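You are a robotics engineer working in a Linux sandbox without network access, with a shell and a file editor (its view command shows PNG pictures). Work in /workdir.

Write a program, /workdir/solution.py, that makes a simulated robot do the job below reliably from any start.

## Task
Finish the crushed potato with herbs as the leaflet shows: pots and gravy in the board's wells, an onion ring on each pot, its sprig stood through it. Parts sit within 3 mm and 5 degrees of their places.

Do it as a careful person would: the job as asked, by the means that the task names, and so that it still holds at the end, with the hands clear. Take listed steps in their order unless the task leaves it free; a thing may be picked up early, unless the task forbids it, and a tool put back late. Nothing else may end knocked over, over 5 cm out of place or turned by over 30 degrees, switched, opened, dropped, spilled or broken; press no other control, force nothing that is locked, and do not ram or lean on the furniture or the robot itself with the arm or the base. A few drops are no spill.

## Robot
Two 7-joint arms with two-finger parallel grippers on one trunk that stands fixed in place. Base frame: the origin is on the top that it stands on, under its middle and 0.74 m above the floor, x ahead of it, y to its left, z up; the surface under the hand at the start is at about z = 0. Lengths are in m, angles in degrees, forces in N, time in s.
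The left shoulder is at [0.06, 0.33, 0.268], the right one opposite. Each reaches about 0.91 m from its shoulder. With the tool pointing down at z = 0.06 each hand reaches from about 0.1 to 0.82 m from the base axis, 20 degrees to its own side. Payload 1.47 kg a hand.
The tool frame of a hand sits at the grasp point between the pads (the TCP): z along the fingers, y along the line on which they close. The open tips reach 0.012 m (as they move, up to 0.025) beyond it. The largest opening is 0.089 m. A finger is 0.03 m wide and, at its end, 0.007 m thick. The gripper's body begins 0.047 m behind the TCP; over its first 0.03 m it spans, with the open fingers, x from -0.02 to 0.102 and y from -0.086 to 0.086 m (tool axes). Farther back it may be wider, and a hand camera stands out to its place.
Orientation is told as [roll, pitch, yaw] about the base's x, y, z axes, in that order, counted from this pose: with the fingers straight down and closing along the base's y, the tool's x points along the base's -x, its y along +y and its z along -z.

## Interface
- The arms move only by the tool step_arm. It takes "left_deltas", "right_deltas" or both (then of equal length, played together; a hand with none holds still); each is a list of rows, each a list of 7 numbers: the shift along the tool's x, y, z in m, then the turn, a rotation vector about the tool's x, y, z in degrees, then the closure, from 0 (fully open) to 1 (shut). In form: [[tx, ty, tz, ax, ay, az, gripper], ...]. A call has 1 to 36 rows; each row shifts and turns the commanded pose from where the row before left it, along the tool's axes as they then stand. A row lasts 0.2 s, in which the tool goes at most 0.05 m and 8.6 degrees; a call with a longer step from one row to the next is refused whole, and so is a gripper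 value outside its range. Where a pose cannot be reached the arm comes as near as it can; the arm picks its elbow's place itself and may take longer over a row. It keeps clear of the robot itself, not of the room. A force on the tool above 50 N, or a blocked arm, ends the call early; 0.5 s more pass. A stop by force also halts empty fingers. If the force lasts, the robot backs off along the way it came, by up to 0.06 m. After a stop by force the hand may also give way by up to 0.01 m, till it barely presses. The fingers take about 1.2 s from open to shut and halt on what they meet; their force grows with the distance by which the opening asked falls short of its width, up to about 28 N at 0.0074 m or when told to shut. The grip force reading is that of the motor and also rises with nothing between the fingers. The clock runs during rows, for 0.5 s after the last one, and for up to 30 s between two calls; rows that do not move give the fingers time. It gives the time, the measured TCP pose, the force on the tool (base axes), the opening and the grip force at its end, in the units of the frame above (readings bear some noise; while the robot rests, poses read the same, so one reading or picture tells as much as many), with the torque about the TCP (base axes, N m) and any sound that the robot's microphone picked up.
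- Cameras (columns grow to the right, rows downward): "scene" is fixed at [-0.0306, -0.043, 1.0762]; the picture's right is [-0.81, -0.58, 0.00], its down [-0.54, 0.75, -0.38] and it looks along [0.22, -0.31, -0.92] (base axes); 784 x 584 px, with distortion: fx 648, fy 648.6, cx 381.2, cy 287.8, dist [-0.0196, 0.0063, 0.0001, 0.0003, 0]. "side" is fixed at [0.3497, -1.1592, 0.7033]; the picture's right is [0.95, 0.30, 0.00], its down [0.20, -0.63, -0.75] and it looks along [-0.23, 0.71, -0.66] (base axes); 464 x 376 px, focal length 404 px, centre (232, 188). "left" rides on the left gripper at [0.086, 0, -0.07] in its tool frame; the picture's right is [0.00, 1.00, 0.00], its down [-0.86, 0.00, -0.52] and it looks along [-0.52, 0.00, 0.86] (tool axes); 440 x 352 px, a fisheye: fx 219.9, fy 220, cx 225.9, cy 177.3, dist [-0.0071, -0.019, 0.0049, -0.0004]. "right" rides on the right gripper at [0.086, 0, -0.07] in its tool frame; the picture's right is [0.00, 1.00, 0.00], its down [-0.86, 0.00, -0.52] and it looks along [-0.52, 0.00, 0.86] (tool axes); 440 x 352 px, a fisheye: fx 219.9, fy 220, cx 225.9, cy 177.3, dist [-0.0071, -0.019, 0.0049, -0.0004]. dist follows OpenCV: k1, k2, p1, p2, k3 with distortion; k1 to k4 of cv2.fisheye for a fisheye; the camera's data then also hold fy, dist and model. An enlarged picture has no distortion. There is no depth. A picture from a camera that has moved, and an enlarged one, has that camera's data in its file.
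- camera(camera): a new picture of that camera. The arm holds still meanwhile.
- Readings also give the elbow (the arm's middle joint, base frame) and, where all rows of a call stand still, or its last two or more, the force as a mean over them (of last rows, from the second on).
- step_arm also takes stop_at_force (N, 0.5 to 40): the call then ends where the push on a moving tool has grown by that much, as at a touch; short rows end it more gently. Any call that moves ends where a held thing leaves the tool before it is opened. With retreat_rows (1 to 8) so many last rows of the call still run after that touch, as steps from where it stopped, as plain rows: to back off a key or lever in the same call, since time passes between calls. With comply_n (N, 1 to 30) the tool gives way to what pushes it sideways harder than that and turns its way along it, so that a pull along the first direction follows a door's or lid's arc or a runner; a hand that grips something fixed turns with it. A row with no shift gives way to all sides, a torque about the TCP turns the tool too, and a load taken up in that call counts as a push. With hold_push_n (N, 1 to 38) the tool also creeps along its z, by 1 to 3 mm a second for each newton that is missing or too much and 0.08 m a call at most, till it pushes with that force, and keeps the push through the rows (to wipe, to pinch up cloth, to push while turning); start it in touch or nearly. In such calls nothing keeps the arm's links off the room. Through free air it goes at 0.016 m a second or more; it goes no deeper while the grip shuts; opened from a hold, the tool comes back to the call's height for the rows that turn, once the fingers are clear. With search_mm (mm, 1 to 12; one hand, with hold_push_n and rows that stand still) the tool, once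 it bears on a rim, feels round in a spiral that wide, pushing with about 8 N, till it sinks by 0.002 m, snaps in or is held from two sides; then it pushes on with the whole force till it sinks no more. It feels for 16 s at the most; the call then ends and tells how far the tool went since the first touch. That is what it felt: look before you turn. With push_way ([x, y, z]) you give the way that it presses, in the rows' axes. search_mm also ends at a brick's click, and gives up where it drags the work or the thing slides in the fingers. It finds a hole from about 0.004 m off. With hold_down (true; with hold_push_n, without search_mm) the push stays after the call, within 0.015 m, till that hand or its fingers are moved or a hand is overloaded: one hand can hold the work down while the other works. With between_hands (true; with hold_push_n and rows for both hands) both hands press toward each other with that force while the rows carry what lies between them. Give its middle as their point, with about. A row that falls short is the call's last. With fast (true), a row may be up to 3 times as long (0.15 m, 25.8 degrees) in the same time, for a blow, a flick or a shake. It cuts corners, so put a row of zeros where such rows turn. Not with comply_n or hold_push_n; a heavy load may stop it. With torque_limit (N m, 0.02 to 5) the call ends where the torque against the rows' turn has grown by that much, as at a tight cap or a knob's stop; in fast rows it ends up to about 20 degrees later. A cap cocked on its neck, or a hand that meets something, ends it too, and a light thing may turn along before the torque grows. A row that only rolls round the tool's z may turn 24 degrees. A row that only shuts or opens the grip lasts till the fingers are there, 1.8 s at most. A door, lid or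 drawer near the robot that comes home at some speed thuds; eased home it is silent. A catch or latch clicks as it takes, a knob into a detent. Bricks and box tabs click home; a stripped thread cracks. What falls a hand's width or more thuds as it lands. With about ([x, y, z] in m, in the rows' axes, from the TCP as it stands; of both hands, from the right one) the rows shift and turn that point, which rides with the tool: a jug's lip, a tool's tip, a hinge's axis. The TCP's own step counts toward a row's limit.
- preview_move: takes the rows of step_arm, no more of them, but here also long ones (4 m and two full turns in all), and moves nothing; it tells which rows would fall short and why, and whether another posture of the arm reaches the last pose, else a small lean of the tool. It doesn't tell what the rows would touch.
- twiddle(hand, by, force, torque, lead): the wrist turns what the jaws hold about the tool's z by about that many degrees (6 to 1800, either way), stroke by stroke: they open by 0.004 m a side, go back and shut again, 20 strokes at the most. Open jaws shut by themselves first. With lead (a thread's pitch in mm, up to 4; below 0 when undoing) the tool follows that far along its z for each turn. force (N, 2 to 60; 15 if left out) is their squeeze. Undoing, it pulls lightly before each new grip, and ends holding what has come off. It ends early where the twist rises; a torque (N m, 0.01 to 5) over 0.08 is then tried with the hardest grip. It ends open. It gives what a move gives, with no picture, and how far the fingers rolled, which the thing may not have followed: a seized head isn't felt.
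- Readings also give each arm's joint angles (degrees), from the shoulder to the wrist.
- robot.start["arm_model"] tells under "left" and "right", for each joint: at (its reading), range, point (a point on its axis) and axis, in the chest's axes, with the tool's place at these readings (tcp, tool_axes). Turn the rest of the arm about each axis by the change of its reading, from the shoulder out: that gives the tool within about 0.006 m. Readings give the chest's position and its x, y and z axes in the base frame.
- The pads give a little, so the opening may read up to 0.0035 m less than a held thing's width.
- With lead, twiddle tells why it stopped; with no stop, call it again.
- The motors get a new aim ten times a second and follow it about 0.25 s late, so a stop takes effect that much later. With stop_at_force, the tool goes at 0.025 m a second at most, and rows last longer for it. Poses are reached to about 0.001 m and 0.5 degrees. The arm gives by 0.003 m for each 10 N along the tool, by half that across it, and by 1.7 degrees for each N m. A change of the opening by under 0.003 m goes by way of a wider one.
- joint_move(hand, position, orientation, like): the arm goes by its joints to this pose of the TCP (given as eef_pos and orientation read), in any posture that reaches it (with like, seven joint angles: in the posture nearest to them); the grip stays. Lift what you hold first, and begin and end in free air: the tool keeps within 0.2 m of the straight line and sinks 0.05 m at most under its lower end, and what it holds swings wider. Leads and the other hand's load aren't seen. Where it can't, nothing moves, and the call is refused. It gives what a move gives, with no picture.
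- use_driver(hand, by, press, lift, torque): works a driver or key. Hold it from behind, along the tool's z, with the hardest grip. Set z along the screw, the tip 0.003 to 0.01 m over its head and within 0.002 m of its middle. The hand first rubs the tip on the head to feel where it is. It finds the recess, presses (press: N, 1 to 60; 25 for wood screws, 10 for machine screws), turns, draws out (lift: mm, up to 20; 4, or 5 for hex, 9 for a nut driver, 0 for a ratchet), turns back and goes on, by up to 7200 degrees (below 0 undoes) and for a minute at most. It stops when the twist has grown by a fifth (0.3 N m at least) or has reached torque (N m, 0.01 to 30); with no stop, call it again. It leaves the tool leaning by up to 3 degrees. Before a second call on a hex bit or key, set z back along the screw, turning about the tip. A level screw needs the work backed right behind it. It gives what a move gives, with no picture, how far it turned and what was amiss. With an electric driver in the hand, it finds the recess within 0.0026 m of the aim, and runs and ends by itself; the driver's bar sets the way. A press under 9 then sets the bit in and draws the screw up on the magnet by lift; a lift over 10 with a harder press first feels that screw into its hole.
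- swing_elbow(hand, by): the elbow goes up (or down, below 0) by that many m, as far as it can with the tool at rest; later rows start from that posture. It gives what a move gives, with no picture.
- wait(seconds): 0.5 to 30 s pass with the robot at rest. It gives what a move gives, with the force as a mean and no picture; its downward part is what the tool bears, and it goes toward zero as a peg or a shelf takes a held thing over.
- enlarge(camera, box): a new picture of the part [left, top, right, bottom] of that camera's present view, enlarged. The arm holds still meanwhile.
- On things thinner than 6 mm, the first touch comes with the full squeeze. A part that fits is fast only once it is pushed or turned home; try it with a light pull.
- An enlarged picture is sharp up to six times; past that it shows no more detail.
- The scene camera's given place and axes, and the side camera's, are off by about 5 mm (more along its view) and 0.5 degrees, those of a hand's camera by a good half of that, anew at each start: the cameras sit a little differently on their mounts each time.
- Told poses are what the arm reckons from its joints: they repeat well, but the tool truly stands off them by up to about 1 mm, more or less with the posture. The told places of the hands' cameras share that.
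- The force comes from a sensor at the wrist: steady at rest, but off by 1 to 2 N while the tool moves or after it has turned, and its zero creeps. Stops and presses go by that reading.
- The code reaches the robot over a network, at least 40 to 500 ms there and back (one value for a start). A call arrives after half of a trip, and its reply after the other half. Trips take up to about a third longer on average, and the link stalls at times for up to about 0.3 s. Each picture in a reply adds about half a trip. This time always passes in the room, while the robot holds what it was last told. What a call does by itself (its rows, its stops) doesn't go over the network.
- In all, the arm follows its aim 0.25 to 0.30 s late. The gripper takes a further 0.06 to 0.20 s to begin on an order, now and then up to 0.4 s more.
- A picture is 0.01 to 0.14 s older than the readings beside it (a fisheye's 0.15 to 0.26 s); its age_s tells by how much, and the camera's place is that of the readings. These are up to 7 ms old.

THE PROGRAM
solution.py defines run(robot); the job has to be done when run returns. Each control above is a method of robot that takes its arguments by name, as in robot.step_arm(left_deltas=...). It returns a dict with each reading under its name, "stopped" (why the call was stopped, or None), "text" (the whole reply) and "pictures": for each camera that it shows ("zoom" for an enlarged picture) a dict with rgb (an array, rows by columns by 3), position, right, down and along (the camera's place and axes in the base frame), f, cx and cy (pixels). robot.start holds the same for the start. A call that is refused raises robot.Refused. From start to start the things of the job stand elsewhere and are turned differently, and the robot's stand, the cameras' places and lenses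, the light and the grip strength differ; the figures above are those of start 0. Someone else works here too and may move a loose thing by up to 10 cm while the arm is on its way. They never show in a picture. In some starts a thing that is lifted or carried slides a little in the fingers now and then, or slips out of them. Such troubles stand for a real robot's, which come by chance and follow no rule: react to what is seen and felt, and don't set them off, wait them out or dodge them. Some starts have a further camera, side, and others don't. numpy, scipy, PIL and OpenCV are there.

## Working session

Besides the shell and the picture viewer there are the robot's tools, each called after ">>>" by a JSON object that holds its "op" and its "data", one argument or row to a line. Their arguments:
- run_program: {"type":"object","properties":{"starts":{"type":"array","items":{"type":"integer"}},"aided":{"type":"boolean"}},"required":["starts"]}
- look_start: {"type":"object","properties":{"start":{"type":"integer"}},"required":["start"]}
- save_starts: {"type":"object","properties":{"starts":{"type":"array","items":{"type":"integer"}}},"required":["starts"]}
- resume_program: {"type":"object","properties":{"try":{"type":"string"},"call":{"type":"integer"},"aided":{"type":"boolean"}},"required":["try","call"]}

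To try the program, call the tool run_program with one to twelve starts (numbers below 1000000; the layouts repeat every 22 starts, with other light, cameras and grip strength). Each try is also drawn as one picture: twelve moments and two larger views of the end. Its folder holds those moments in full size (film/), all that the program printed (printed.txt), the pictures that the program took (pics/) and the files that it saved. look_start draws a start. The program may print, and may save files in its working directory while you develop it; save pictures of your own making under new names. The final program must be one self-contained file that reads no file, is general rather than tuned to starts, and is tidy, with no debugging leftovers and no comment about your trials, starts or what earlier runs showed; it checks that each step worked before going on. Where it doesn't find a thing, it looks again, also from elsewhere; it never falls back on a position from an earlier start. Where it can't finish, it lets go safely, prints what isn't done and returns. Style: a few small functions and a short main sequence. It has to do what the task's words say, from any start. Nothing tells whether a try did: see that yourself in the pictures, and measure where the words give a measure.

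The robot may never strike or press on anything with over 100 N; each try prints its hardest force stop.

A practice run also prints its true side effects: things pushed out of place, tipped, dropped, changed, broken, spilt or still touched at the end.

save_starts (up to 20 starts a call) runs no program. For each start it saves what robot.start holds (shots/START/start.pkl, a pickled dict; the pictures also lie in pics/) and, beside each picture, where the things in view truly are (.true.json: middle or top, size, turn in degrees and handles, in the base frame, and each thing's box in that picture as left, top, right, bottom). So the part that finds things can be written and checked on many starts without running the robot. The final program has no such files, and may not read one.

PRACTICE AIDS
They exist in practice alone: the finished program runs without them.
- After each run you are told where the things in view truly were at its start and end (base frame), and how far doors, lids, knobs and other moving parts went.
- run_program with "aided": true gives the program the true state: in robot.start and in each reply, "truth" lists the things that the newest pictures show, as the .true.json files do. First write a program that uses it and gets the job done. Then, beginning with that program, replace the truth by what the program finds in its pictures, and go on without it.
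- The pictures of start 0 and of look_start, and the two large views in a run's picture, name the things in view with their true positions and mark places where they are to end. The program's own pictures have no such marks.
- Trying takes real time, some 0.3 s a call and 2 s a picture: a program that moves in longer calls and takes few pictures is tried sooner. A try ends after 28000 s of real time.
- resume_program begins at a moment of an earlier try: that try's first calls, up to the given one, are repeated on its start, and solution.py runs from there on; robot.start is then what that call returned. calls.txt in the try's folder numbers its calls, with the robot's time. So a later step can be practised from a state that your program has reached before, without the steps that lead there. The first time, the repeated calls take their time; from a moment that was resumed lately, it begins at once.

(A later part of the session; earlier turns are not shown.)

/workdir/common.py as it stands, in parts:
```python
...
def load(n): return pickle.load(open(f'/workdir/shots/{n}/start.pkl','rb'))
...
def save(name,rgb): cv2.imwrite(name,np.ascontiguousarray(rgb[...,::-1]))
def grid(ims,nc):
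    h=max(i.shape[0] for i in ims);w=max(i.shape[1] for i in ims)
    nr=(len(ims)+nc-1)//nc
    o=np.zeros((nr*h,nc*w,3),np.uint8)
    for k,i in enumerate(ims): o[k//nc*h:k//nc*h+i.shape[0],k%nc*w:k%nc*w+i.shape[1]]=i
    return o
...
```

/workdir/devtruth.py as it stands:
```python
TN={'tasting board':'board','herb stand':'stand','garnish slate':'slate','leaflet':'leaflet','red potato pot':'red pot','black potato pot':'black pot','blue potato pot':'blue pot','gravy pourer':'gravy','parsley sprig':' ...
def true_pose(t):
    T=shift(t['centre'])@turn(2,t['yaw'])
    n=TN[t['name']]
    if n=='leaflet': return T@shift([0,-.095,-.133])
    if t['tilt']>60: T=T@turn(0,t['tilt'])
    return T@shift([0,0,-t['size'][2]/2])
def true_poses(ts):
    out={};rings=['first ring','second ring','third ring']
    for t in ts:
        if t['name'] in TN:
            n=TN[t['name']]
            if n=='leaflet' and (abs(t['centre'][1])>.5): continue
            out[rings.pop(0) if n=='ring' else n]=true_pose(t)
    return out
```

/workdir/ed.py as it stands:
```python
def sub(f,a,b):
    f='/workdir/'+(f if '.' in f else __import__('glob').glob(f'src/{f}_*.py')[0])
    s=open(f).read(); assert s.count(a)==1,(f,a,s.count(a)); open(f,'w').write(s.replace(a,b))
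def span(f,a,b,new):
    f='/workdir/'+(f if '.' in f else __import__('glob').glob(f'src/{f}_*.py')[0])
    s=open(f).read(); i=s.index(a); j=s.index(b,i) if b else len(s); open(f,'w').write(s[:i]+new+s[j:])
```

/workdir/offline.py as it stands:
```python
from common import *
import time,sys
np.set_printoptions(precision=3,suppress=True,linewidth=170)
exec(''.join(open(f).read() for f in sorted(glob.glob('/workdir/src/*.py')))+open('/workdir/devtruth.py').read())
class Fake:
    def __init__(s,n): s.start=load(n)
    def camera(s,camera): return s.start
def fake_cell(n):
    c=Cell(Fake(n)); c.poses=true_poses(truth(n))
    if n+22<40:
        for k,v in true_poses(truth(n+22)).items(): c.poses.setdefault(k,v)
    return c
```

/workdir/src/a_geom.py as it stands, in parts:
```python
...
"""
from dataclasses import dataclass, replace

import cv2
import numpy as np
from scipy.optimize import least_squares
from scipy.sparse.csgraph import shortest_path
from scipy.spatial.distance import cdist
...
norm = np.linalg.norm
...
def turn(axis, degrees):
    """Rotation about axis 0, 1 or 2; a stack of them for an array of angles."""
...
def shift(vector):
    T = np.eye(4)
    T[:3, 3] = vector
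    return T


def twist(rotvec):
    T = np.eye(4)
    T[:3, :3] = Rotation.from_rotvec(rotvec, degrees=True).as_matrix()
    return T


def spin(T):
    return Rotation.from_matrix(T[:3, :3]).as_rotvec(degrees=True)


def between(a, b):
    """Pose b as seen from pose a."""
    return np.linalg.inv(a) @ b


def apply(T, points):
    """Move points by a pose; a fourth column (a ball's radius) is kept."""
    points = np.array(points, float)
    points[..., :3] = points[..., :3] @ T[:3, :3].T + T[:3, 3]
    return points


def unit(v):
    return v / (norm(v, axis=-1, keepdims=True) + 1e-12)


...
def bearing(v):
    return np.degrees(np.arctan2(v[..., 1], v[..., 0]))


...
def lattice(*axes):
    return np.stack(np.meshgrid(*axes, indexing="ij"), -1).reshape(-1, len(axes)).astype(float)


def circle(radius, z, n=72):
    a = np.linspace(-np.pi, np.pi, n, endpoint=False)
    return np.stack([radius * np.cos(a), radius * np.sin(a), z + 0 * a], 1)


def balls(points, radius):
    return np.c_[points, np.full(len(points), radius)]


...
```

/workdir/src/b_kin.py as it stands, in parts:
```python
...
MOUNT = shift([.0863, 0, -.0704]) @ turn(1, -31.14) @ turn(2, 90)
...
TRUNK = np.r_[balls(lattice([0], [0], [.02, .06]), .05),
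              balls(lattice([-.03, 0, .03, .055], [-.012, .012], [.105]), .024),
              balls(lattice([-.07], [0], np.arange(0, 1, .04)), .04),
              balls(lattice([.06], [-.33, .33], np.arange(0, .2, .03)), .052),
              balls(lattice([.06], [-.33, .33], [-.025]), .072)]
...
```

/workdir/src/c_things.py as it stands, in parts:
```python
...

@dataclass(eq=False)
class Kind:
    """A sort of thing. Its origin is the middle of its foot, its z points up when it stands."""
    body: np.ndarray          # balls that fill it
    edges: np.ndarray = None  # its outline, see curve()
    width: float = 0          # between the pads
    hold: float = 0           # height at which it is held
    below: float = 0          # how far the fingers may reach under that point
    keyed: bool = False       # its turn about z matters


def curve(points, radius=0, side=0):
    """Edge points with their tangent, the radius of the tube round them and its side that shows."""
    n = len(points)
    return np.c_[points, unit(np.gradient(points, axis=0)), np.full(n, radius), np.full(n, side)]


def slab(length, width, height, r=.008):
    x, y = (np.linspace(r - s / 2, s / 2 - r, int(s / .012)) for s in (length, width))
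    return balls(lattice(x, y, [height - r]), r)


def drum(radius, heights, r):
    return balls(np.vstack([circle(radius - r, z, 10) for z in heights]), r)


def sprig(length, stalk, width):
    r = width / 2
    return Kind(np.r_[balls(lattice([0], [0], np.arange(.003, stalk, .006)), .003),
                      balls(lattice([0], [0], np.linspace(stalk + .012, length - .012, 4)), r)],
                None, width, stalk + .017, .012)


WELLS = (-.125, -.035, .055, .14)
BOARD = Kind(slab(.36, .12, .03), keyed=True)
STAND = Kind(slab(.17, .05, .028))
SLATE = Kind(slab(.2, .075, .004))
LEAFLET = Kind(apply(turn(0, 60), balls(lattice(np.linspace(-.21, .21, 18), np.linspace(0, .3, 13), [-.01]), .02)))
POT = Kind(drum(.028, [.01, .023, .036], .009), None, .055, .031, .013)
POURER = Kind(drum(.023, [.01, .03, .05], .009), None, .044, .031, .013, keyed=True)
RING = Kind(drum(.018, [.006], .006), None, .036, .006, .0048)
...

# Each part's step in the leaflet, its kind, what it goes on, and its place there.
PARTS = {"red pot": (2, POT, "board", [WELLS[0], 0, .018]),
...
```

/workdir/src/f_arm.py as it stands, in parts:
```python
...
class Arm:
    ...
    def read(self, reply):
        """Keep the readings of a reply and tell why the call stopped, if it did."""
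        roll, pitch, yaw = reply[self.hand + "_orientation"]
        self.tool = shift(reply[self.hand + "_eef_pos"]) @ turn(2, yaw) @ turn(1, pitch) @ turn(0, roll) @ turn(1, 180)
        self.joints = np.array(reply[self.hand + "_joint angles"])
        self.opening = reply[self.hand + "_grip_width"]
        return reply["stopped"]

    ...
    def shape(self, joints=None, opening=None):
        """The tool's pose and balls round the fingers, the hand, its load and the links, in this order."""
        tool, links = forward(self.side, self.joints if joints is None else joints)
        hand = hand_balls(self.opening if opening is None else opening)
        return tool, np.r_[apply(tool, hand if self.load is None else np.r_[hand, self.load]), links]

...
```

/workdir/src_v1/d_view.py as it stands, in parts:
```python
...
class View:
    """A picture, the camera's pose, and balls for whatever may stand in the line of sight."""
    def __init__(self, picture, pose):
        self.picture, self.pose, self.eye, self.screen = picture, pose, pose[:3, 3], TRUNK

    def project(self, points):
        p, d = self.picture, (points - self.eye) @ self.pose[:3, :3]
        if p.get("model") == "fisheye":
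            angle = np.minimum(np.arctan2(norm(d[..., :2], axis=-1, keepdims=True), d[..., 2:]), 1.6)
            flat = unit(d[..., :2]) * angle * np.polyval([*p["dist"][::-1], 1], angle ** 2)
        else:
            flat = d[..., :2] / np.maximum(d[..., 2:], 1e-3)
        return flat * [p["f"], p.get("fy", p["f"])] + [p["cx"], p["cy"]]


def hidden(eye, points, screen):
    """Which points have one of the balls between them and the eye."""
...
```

View /workdir/v/a.png

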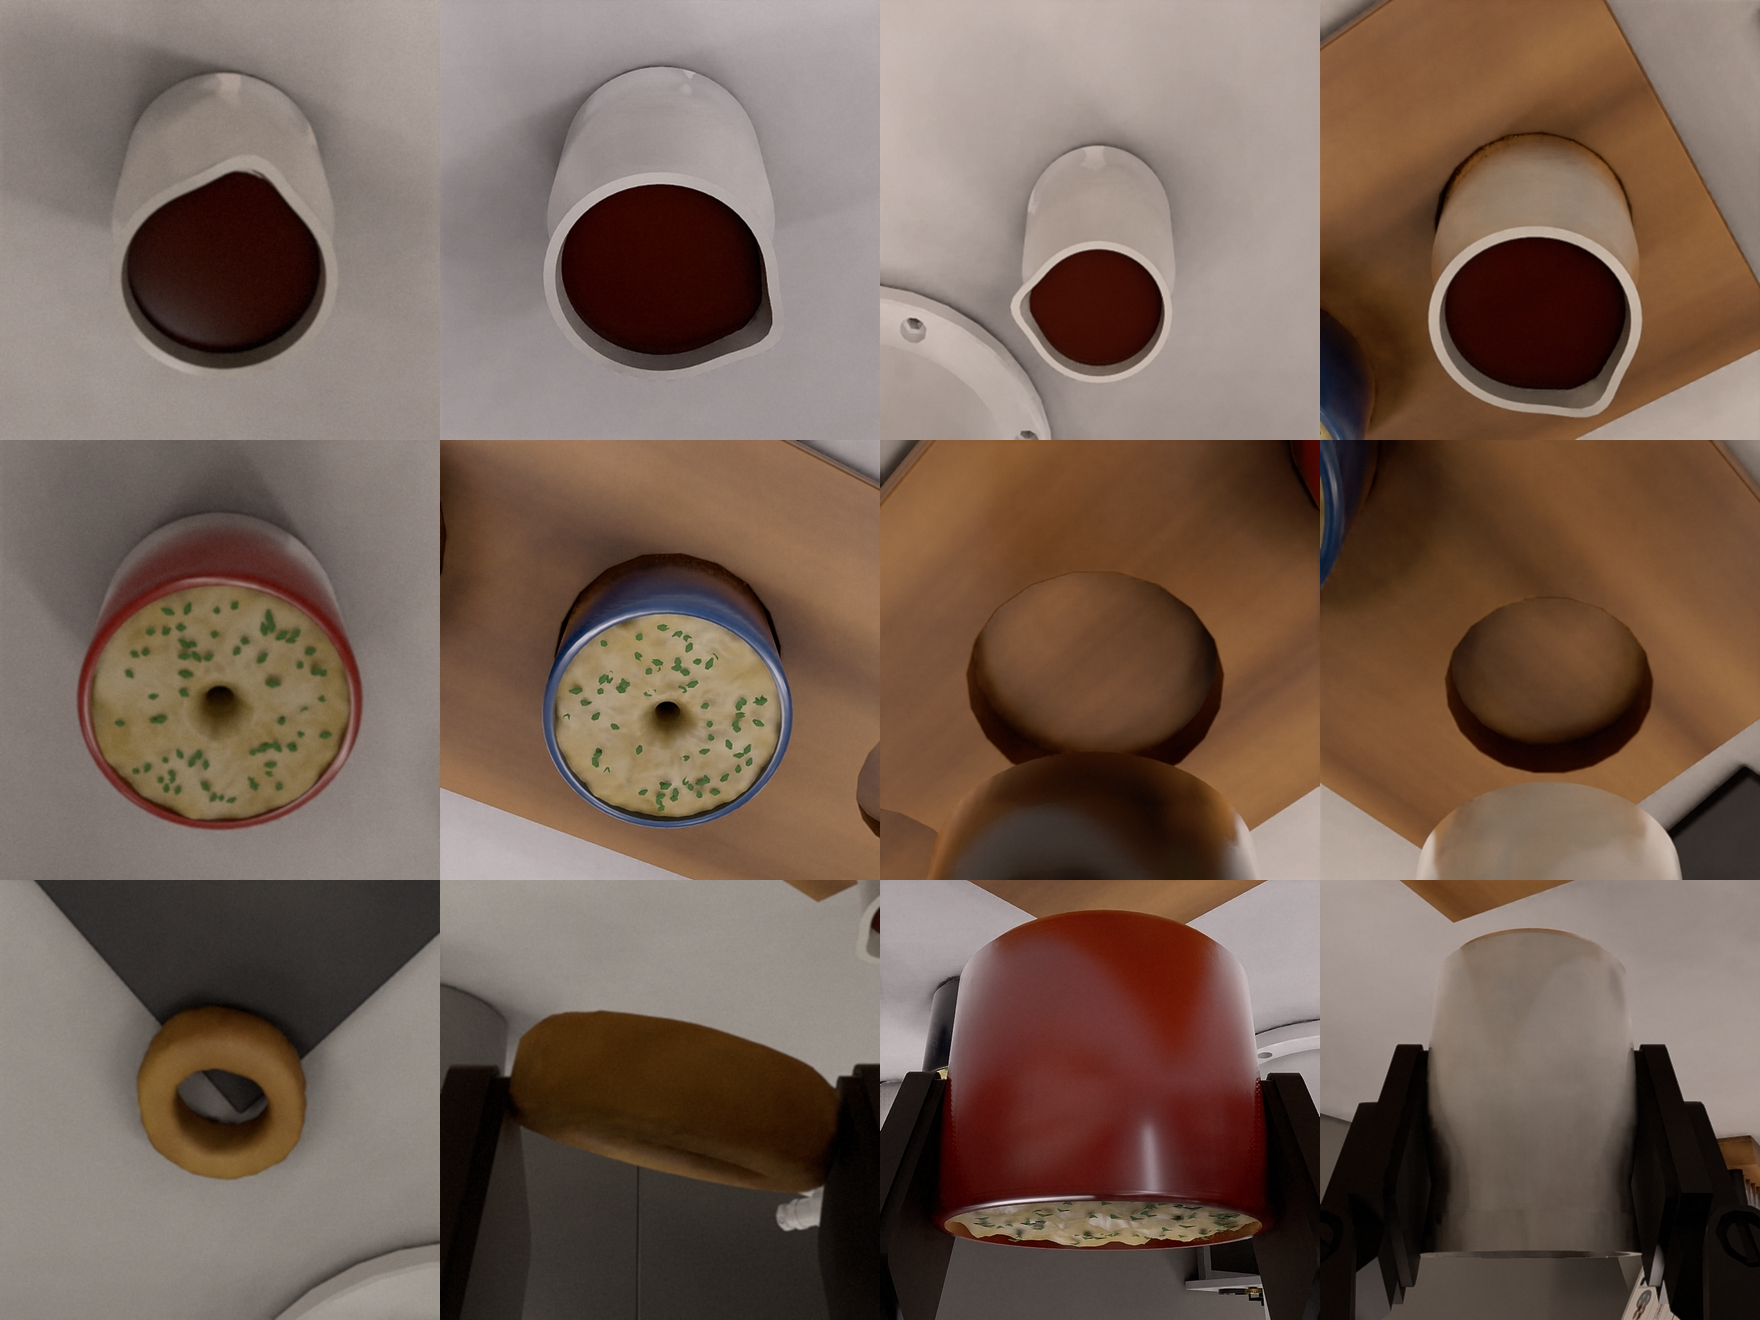

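```bash
cd /workdir && python - <<'EOF'
from ed import *
sub('a','from dataclasses import dataclass, replace\n','from dataclasses import dataclass, replace\nfrom functools import cached_property\n')
span('c','@dataclass(eq=False)',"# Each part's step",'''@dataclass(eq=False)
class Kind:
    """A sort of thing. Its origin is the middle of its foot, its z points up when it stands."""
    body: np.ndarray          # balls that fill it
    edges: list = ()          # its outline, see edge()
    width: float = 0          # between the pads
    hold: float = 0           # height at which it is held
    below: float = 0          # how far the fingers may reach under that point
    keyed: bool = False       # its turn about z matters
    rough: float = .0002      # how far its outline strays from the model


def edge(points, out, radius=0, facing=(-.71, .71)):
    """Points along a corner that looks toward out, rounded with the radius about them.

    It shows where the cosine between out and the way to the eye lies within facing:
    by default, where it is part of the silhouette.
    """
    return np.c_[points, unit(np.gradient(points, axis=0)), unit(out + 0 * points),
                 np.tile([radius, *facing], (len(points), 1))]


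def hoop(points, outward, upward, *rest):
    return edge(points, outward * unit(points - points.mean(0)) + upward * Z, *rest)


def tube(radius, low, high, n):
    return np.vstack([edge(lattice([0], [0], np.linspace(low, high, n)), out, radius) for out in (X, Y, -X, -Y)])


def lip(radius):
    points = circle(radius, .059, 90)
    return points + unit(points * [1, 1, 0]) * .0035 * np.exp(-((bearing(points)[:, None] + 90) / 18) ** 2)


def block(length, width, height, r=.008, holes=()):
    x, y = (np.linspace(r - s / 2, s / 2 - r, int(s / .012)) for s in (length, width))
    corners = np.array([[1, 1, 2], [-1, 1, 2], [-1, -1, 2], [1, -1, 2]]) * [length, width, height] / 2
    sides = [(np.linspace(a, b, 20), unit((a + b) * [1, 1, 0])) for a, b in zip(corners, np.roll(corners, 1, 0))]
    edges = [edge(p, out + Z, *SHARP) for p, out in sides] + [edge(p - height * Z, out - Z) for p, out in sides]
    return Kind(balls(lattice(x, y, [height - r]), r),
                edges + [hoop(circle(radius, height, 48) + at * X, -1, 1, *SHARP) for at, radius in holes], keyed=True)


def drum(radius, heights, r):
    return balls(np.vstack([circle(radius - r, z, 10) for z in heights]), r)


def sprig(length, stalk, thickness, width):
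    body = np.r_[balls(lattice([0], [0], np.arange(.003, stalk, .006)), .003),
                 balls(lattice([0], [0], np.linspace(stalk + .012, length - .012, 4)), width / 2)]
    r = thickness / 2
    return Kind(body, [tube(r, .002, stalk - .003, 36), hoop(circle(r - .001, .001, 24), 1, -1, .001)],
                width, stalk + .017, .012, rough=.0001)


SHARP = 0, (-.7, 1)
WELLS = (-.125, -.035, .055, .14)
BOARD = block(.36, .12, .03, holes=zip(WELLS, (.0295, .0295, .0295, .0238)))
STAND, SLATE = block(.17, .05, .028), block(.2, .075, .005)
LEAFLET = Kind(apply(turn(0, 60), balls(lattice(np.linspace(-.21, .21, 18), np.linspace(0, .3, 13), [-.01]), .02)))
POT = Kind(drum(.028, [.01, .023, .036], .009),
           [hoop(circle(.0268, .0438), 1, 1, .0012), hoop(circle(.0268, .0438), -1, 1, .0012),
            hoop(circle(.0254, .0425), -1, 1, 0, (.8, 1)), hoop(circle(.025, .001, 36), 1, -1, .001),
            tube(.0275, .02, .04, 8)], .055, .031, .013)
POURER = Kind(drum(.023, [.01, .03, .05], .009),
              [hoop(lip(.0175), -1, 1, *SHARP), hoop(lip(.0195), 1, 1, *SHARP),
               hoop(circle(.0205, .001, 36), 1, -1, .001), tube(.022, .014, .034, 8)], .044, .031, .013, keyed=True)
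RING = Kind(drum(.018, [.006], .006),
            [hoop(circle(.015, .009), 1, 1, .003), hoop(circle(.013, .009), -1, 1, .003),
             hoop(circle(.015, .003), 1, -1, .003), hoop(circle(.013, .003, 36), -1, -1, .003, (-.45, .2))],
            .036, .006, .0048, rough=.0006)
PARSLEY, BASIL, ROSEMARY = SPRIGS = (sprig(.082, .048, .004, .034), sprig(.086, .048, .004, .033),
                                     sprig(.103, .06, .004, .023))
FINGERS = Kind(None, [edge(np.linspace(a, b, n) * [1, side, 1], Z, 0, (-1, 1)) for side in (1, -1) for a, b, n in [
    ([.015, .047, .012], [.015, .0505, .012], 10), ([.013, .0458, .012], [-.013, .0458, .012], 20),
    ([-.015, .0458, .01], [-.015, .0458, -.018], 20), ([.015, .0525, .01], [.015, .0525, 0], 10)]])

''')
sub('d',"self.screen = picture, pose, pose[:3, 3], TRUNK\n","""self.screen = picture, pose, pose[:3, 3], TRUNK
        self.slip, self.slack = np.zeros(2), .0007  # its known shift in pixels, and the doubt left in metres
""")
sub('d','''+ [p["cx"], p["cy"]]
''','''+ [p["cx"], p["cy"]] + self.slip

    def shows(self, points):
        size = np.array(self.picture["rgb"].shape[1::-1])
        inside = (abs(self.project(points) - size / 2) < size / 2 - 5).all(1)
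        return inside & (unit(points - self.eye) @ self.pose[:3, 2] > .52) & ~hidden(self.eye, points, self.screen)

    @cached_property
    def slopes(self):
        """For twelve directions, how fast the colour changes and how much that is like an edge (0 to 1)."""
        tone = np.log(cv2.GaussianBlur(self.picture["rgb"].astype("f4"), (0, 0), 1) + 20)
        tone += 1.5 * (tone - tone.mean(2, keepdims=True))
        dy, dx = np.gradient(tone, axis=(0, 1))
        slope = np.array([norm(x * dx + y * dy, axis=2) for x, y, _ in circle(1, 0, 24)[:12].tolist()])
        return slope, slope / (slope + np.roll(slope, 6, 0) + 2 * np.median(slope) + .003)
''')
EOF
cat > src/e_fit.py <<'EOF'
# ---------------------------------------------------------------- measuring

def outline(edges, eye):
    """The points of these edges that show from the eye, and their tangents."""
    points, tangent, out, radius, low, high = np.split(np.vstack(edges), [3, 6, 9, 10, 11], 1)
    across = unit(np.cross(tangent, eye - points))
    facing = (np.cross(across, tangent) * out).sum(1, keepdims=True)
    points = points + radius * across * np.sign((across * out).sum(1, keepdims=True))
    return np.stack([points, points + .0005 * tangent])[:, ((facing >= low) & (facing <= high))[:, 0]]


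def trace(view, pose, line):
    """An outline's pixels, their normals, and the nearest of the twelve directions."""
    pixels, ahead = view.project(apply(pose, line))
    normals = unit(ahead - pixels)[:, ::-1] * [1, -1]
    return pixels, normals, np.rint(bearing(normals) / 15).astype(int) % 12


def slide_search(view, poses, line, pivot, span):
    """For each pose, the best score of its outline when slid over the picture, and that slide."""
    step = int(span / 11) + 1
    slides = lattice(*[np.arange(-11, 12) * step] * 2).astype(int)
    maps = np.array([cv2.dilate(m, np.ones((step + 1 | 1,) * 2)) for m in view.slopes[1]])
    maps = np.pad(maps, [(0, 0), (1, 1), (1, 1)])
    home = view.project(apply(poses[0], pivot))
    for pose in poses:
        pixels, _, way = trace(view, pose, line[:, ::1 + len(line[0]) // 120])
        back = home - view.project(apply(pose, pivot))
        u, v = np.clip(np.rint(pixels + back + 1).astype(int) + slides[:, None], 0, np.array(maps.shape[:0:-1]) - 1).T
        scores = maps[way[:, None], v, u].mean(0) - .1 * (norm(slides, axis=1) / span) ** 2
        yield scores.max(), *(back + slides[scores.argmax()])


def nearest_edges(view, pose, line, span):
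    """How many pixels along its normal each point of an outline has to go to an edge, and how clear that is."""
    pixels, normals, way = trace(view, pose, line)
    steps = np.arange(-int(2 * span) - 2, int(2 * span) + 3)
    u, v = (pixels + steps[:, None, None] * normals).T
    slope, clear = (map_coordinates(m, [way[:, None] + 0 * u, v, u], order=1) for m in view.slopes)
    before, here, after = slope[:, :-2], slope[:, 1:-1], slope[:, 2:]
    clear = clear[:, 1:-1] * (here > before) * (here >= after)
    exact = steps[1:-1] + (after - before) / np.maximum(4 * here - 2 * before - 2 * after, 1e-6)
    best = np.arange(len(u)), (clear ** 2 / (1 + (steps[1:-1] / span) ** 2)).argmax(1)
    return exact[best], clear[best]


def fit(views, kind, pose, frame, doubt):
    """The pose at which a thing's outline lies on the views' edges, and the share of it that does.

    doubt tells how far the thing may be off along and about the axes of the frame.
    Each view may be shifted by its slack, and keeps that shift if the fit is good.
    """
    def moved(x):
        return frame @ shift(x[:3] * doubt[:3]) @ twist(x[3:6] * doubt[3:]) @ between(frame, pose)

    def visible(view, T):
        line = outline(kind.edges, apply(np.linalg.inv(T), view.eye))
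        return line[:, view.shows(apply(T, line[0]))]

    views = [view for view in views if len(visible(view, pose)[0]) > 15]
    if not views:
        return pose, 0
    lines, slips = [visible(view, pose) for view in views], np.array([view.slip for view in views])
    scales = np.array([view.picture["f"] / ((frame[:3, 3] - view.eye) @ view.pose[:3, 2]) for view in views])
    slacks = np.array([[view.slack] for view in views]) * scales[:, None]

    tries = np.r_[np.zeros((1, 6)), np.random.default_rng(0).normal(size=(120, 6))]
    found = np.array([list(slide_search(view, list(map(moved, tries)), line, between(pose, frame)[:3, 3],
                                        2.5 * (max(doubt[:3]) + view.slack) * scale))
                      for view, line, scale in zip(views, lines, scales)])
    best = (found[..., 0].mean(0) - .004 * (tries ** 2).sum(1)).argmax()
    x = np.r_[tries[best], (found[:, best, 1:] / slacks).ravel()]

    for span in (5, 4, 3, 2, 2, 1.5, 1.5, 1.5):
        A, b, hits = [np.eye(len(x))], [-x], []
        for i, view in enumerate(views):
            view.slip = slips[i] + x[6 + 2 * i:8 + 2 * i] * slacks[i]
            line, noise = visible(view, moved(x)), np.hypot(.5, kind.rough * scales[i])
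            pixels, normals, _ = trace(view, moved(x), line)
            miss, clear = nearest_edges(view, moved(x), line, span * noise)
            J = np.zeros((len(miss), len(x)))
            J[:, 6 + 2 * i:8 + 2 * i] = normals * slacks[i]
            for k, dx in enumerate(np.eye(6) * 1e-3):
                J[:, k] = ((view.project(apply(moved(x[:6] + dx), line[0])) - pixels) * normals).sum(1) * 1e3
            weight = .5 * clear / np.hypot(noise, 2 * miss ** 2 / (span * noise) / span)
            A.append(J * weight[:, None])
            b.append(miss * weight)
            hits.extend((abs(miss) < 1.5 * noise) & (clear > .5))
        x = x + np.linalg.lstsq(np.vstack(A), np.concatenate(b), rcond=None)[0]

    share = sum(hits) / max(len(hits), 20) * (abs(x).max() < 4.5)
    for view, slip in zip(views, slips):
        view.slip, view.slack = (view.slip, .0002) if share > SEEN else (slip, view.slack)
    return moved(x), share


EOF
python - <<'EOF'
from ed import *
sub('a','from scipy.optimize import least_squares\n','from scipy.ndimage import map_coordinates\n')
sub('e','def outline(','SEEN = .5  # share of its outline that must show for a thing to count as seen\n\n\ndef outline(')
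EOF
cat > vis.py <<'EOF'
exec(open('/workdir/offline.py').read())
import os
def logs(pat='011_*'): return [(f.split('/')[-2],pickle.load(open(f,'rb'))) for p in pat.split() for f in sorted(glob.glob(f'/workdir/runs/{p}/log.pkl'))]
def calib(pics):
    vs=[View(p,MOUNT) for p in pics]
    for v in vs: v.screen=np.array([[9,9,9,.01]]);v.slack=1e-5
    T,q=fit(vs,FINGERS,np.eye(4),np.eye(4),np.array([.003,.003,.003,.3,.3,.3]))
    return T,q,vs
def mounts(L): return {h:np.linalg.inv(calib([v[0] for v in L[0]['views'] if v[0]['hand']==h])[0])@MOUNT for h in ('left','right')}
def views_of(l,M):
    out=[]
    for p,pose,screen in l['views']:
        v=View(p,pose@between(l['mounts'][p['hand']=='right'],M[p['hand']]));v.screen=screen;out.append(v)
    return out
def overlay(v,items,k=1,gamma=1):
    im=cv2.resize((255*(v.picture['rgb']/255.)**gamma).astype('u1'),None,fx=k,fy=k,interpolation=cv2.INTER_CUBIC)
    for kind,T,col in items:
        line=outline(kind.edges,apply(np.linalg.inv(T),v.eye));P=apply(T,line[0]);P=P[v.shows(P)]
        for u in v.project(P): cv2.circle(im,tuple(np.rint(((u+.5)*k-.5)*8).astype(int).tolist()),6,col,-1,cv2.LINE_AA,3)
    return im
def truly(l,name):
    key='ring' if 'ring' in name else name
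    return min((t for t in l['truth'] if TN.get(t['name'])==key),key=lambda t:norm(t['centre']-l['poses'][name][:3,3]))
def middle(T,t): return apply(T,[0,0,t['size'][2]/2])
EOF
cat > t.py <<'EOF'
exec(open('vis.py').read())
R=[];ims=[]
for n in range(0,40):
    for h in ('left','right'):
        T,q,vs=calib([load(n)['pictures'][h]]);R.append([*T[:3,3]*1e3,*spin(T),q])
        if n<2: ims.append(overlay(vs[0],[(FINGERS,T,(255,0,0))],4,.6)[780:1180,400:1380])
R=np.array(R);print(R.mean(0),np.median(R,0),R.std(0),np.sort(R[:,6])[:10])
save('v/a.png',grid(ims[:2],2))
EOF
time python t.py; cat p1.txt
```

```text
[-1.352 -0.199 -0.337  0.024  0.013 -0.005  0.966] [-1.22  -0.27  -0.075  0.028  0.016 -0.006  0.975] [2.377 1.891 3.169 0.088 0.024 0.084 0.035] [0.825 0.875 0.892 0.892 0.9   0.9   0.908 0.908 0.917 0.917]
10 ['second ring 6.0 True'] [130] 54
real	0m20.394s
user	0m19.736s
sys	0m0.427s
```

View /workdir/v/a.png

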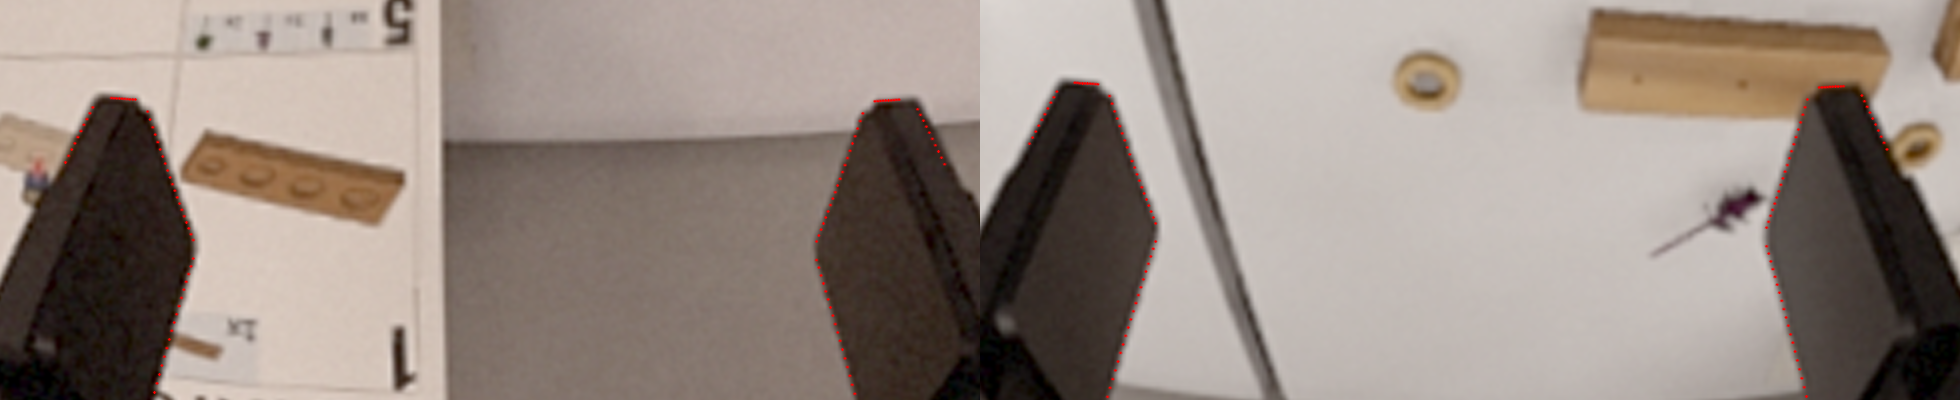

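```bash
cd /workdir && cat p1.txt | cut -c1-200 | tail -40 && wc -l src/*.py *.py && cat src/a_geom.py src/b_kin.py
```

```text
10 ['second ring 6.0 True'] [130] 54
1 ['parsley 5.1 True'] [139] 41
  102 src/a_geom.py
   83 src/b_kin.py
   95 src/c_things.py
   41 src/d_view.py
   99 src/e_fit.py
   68 src/f_arm.py
  254 src/g_plan.py
   52 src/h_look.py
   90 src/i_job.py
   29 common.py
   82 dev_aided.py
   15 devtruth.py
   48 dry.py
    6 ed.py
    9 exp.py
   22 exp2.py
   33 kin0.py
   35 lib0.py
   12 offline.py
   19 plantest.py
  737 solution.py
    8 t.py
   12 t2.py
   24 vis.py
 1975 total
"""Plate the potato tasting board: pots, gravy, onion rings, then the sprigs.

Lengths are in metres, angles in degrees, poses are 4 x 4 matrices in the base frame.
"""
from dataclasses import dataclass, replace
from functools import cached_property

import cv2
import numpy as np
from scipy.ndimage import map_coordinates
from scipy.sparse.csgraph import shortest_path
from scipy.spatial.distance import cdist
from scipy.spatial.transform import Rotation

norm = np.linalg.norm
X, Y, Z = np.eye(3)


class Setback(Exception):
    """A step did not work out; the robot has to look again."""


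# ---------------------------------------------------------------- geometry

def turn(axis, degrees):
    """Rotation about axis 0, 1 or 2; a stack of them for an array of angles."""
    a, i, j = np.radians(degrees), (axis + 1) % 3, (axis + 2) % 3
    T = np.tile(np.eye(4), np.shape(a) + (1, 1))
    T[..., i, i] = T[..., j, j] = np.cos(a)
    T[..., j, i], T[..., i, j] = np.sin(a), -np.sin(a)
    return T


def shift(vector):
    T = np.eye(4)
    T[:3, 3] = vector
    return T


def twist(rotvec):
    T = np.eye(4)
    T[:3, :3] = Rotation.from_rotvec(rotvec, degrees=True).as_matrix()
    return T


def spin(T):
    return Rotation.from_matrix(T[:3, :3]).as_rotvec(degrees=True)


def between(a, b):
    """Pose b as seen from pose a."""
    return np.linalg.inv(a) @ b


def apply(T, points):
    """Move points by a pose; a fourth column (a ball's radius) is kept."""
    points = np.array(points, float)
    points[..., :3] = points[..., :3] @ T[:3, :3].T + T[:3, 3]
    return points


def unit(v):
    return v / (norm(v, axis=-1, keepdims=True) + 1e-12)


def wrap(degrees):
    return (degrees + 180) % 360 - 180


def bearing(v):
    return np.degrees(np.arctan2(v[..., 1], v[..., 0]))


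def lean(T):
    return np.degrees(np.arccos(np.clip(T[2, 2], -1, 1)))


def pointed(T, axis):
    """The pose turned the shortest way so that its z lies along the axis."""
    pivot = np.cross(T[:3, 2], axis)
    angle = np.degrees(np.arctan2(norm(pivot), T[:3, 2] @ axis))
    return T @ twist(T[:3, :3].T @ unit(pivot) * angle)


def lattice(*axes):
    return np.stack(np.meshgrid(*axes, indexing="ij"), -1).reshape(-1, len(axes)).astype(float)


def circle(radius, z, n=72):
    a = np.linspace(-np.pi, np.pi, n, endpoint=False)
    return np.stack([radius * np.cos(a), radius * np.sin(a), z + 0 * a], 1)


def balls(points, radius):
    return np.c_[points, np.full(len(points), radius)]


def gap(a, b):
    """Smallest distance between two sets of balls."""
    return ((cdist(a[:, :3], b[:, :3]) - b[:, 3]).min(1) - a[:, 3]).min()


# ---------------------------------------------------------------- the robot's build

UPPER_ARM, FOREARM, WRIST = np.array([[.0525, 0, .293], [-.0775, 0, .3425], [-.076, 0, .2468]])
LOWEST = np.array([-175, -116, -175, -3, -175, -95, -175])
HIGHEST = np.array([175, 118, 175, 181, 175, 178, 175])
PARKED = np.array([-90., -10, 0, 110, 0, 80, 0])
OPEN = .089
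MOUNT = shift([.0863, 0, -.0704]) @ turn(1, -31.14) @ turn(2, 90)
WALL_X = .73
TRUNK = np.r_[balls(lattice([0], [0], [.02, .06]), .05),
              balls(lattice([-.03, 0, .03, .055], [-.012, .012], [.105]), .024),
              balls(lattice([-.07], [0], np.arange(0, 1, .04)), .04),
              balls(lattice([.06], [-.33, .33], np.arange(0, .2, .03)), .052),
              balls(lattice([.06], [-.33, .33], [-.025]), .072)]
KEEP_OUT = balls(lattice([.06], [-.33, .33], np.linspace(.05, .2, 6)), np.tile([.086] * 3 + [.072] * 3, 2))


def attitude(heading, tilt):
    """Fingers down, the camera's side toward the heading, then tipped so that the camera rises."""
    return turn(2, heading) @ turn(1, -tilt) @ turn(0, 180)


def fingertip(opening):
    """How far the tips reach beyond the TCP at this opening."""
    return np.interp(opening, [0, .02, .036, .058, .075, OPEN], [.0245, .025, .0245, .0217, .0175, .012])


def hand_balls(opening):
    y, tip = opening / 2 + .004, fingertip(opening)
    return np.r_[balls(lattice([-.011, 0, .011], [-y, y], tip - np.array([.004, .016, .028])), .004),
                 balls(lattice([0], [-y - .006, y + .006], [tip - .045]), .016),
                 balls(lattice([0], [-y - .017, y + .017], [tip - .07]), .021),
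                 balls(lattice([0], [-.035, 0, .035], [-.09]), .03),
                 balls(lattice([0], [-.012, .012], [-.12, -.15]), .042),
                 balls(lattice([-.04], [-.012, .012], [-.102, -.125]), .02),
                 balls(np.linspace(MOUNT[:3, 3] - .006 * Z, [.04, 0, -.125], 4), [.024, .012, .012, .012])]


def shoulder(side):
    return np.array([.06, .33 * side, .268])


def forward(side, joints):
    """The tool's pose and balls round the links. side is 1 for left, -1 for right."""
    q = joints * np.resize([-side, 1], 7)
    upper = shift(shoulder(side)) @ turn(2, q[0]) @ turn(1, q[1]) @ turn(2, q[2])
    fore = upper @ shift(UPPER_ARM) @ turn(1, q[3])
    wrist = fore @ shift(FOREARM) @ turn(2, q[4]) @ turn(1, q[5])
    links = np.r_[apply(upper, [[0, 0, 0, .085], [0, 0, .1, .08], [0, 0, .2, .06]]),
                  apply(fore, [[0, 0, 0, .09], [-.06, 0, .06, .075], [-.0775, 0, .13, .055],
                               [-.0775, 0, .2, .05], [-.0775, 0, .27, .065], [-.0775, 0, .3425, .075]]),
                  apply(wrist, [[-.076, 0, z, .045] for z in (-.01, .03, .07)])]
    return wrist @ shift(WRIST) @ turn(2, q[6] + 180), links


def postures(side, tool):
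    """Joint angles that give this tool pose, solved for a fan of last-joint angles."""
    q7, branch = lattice(np.arange(-135, 136, 3), [1, -1]).T
    wrist = tool @ turn(2, 180 - q7) @ shift(-WRIST)
    d = np.einsum("nji,nj->ni", wrist[:, :3, :3], wrist[:, :3, 3] - shoulder(side))
    a, b = norm(UPPER_ARM), norm(FOREARM)
    with np.errstate(invalid="ignore"):
        q4 = np.degrees(np.arccos(UPPER_ARM @ FOREARM / (a * b))
                        + np.arccos(((d * d).sum(1) - a * a - b * b) / (2 * a * b)))
        v = turn(1, -q4)[:, :3, :3] @ UPPER_ARM + FOREARM
        q6 = wrap(np.degrees(branch * np.arccos(v[:, 2] / norm(d[:, ::2], axis=1))) - bearing(d[:, ::-2]))
    q5 = wrap(bearing(v) - bearing(np.einsum("nij,nj->ni", turn(1, q6)[:, :3, :3], d)))
    R = wrist @ turn(1, -q6) @ turn(2, -q5) @ turn(1, -q4)
    s = -np.sign(R[:, 2, :1])
    q1, q3 = bearing(s * R[:, :2, 2]), bearing(s * R[:, 2, :2] * [-1, 1])
    q2 = s[:, 0] * np.degrees(np.arccos(np.clip(R[:, 2, 2], -1, 1)))
    q = np.stack([q1, q2, q3, q4, q5, q6, q7], 1) * np.resize([-side, 1], 7)
    return q[((q > LOWEST + 4) & (q < HIGHEST - 4)).all(1)]


def strain(q):
    """How awkward postures are: twisted, near a joint's end, stretched out or low in the elbow."""
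    room = np.minimum(q - LOWEST, HIGHEST - q)
    return (((q[..., ::2] / [150, 60, 110, 130]) ** 2).sum(-1)
            + (np.maximum(0, 1.5 - room / 12) ** 2).sum(-1) + np.maximum(0, 3 - q[..., 3] / 22) ** 2
            + np.maximum(0, abs(q[..., 1]) / 20 - 3) ** 2)
```

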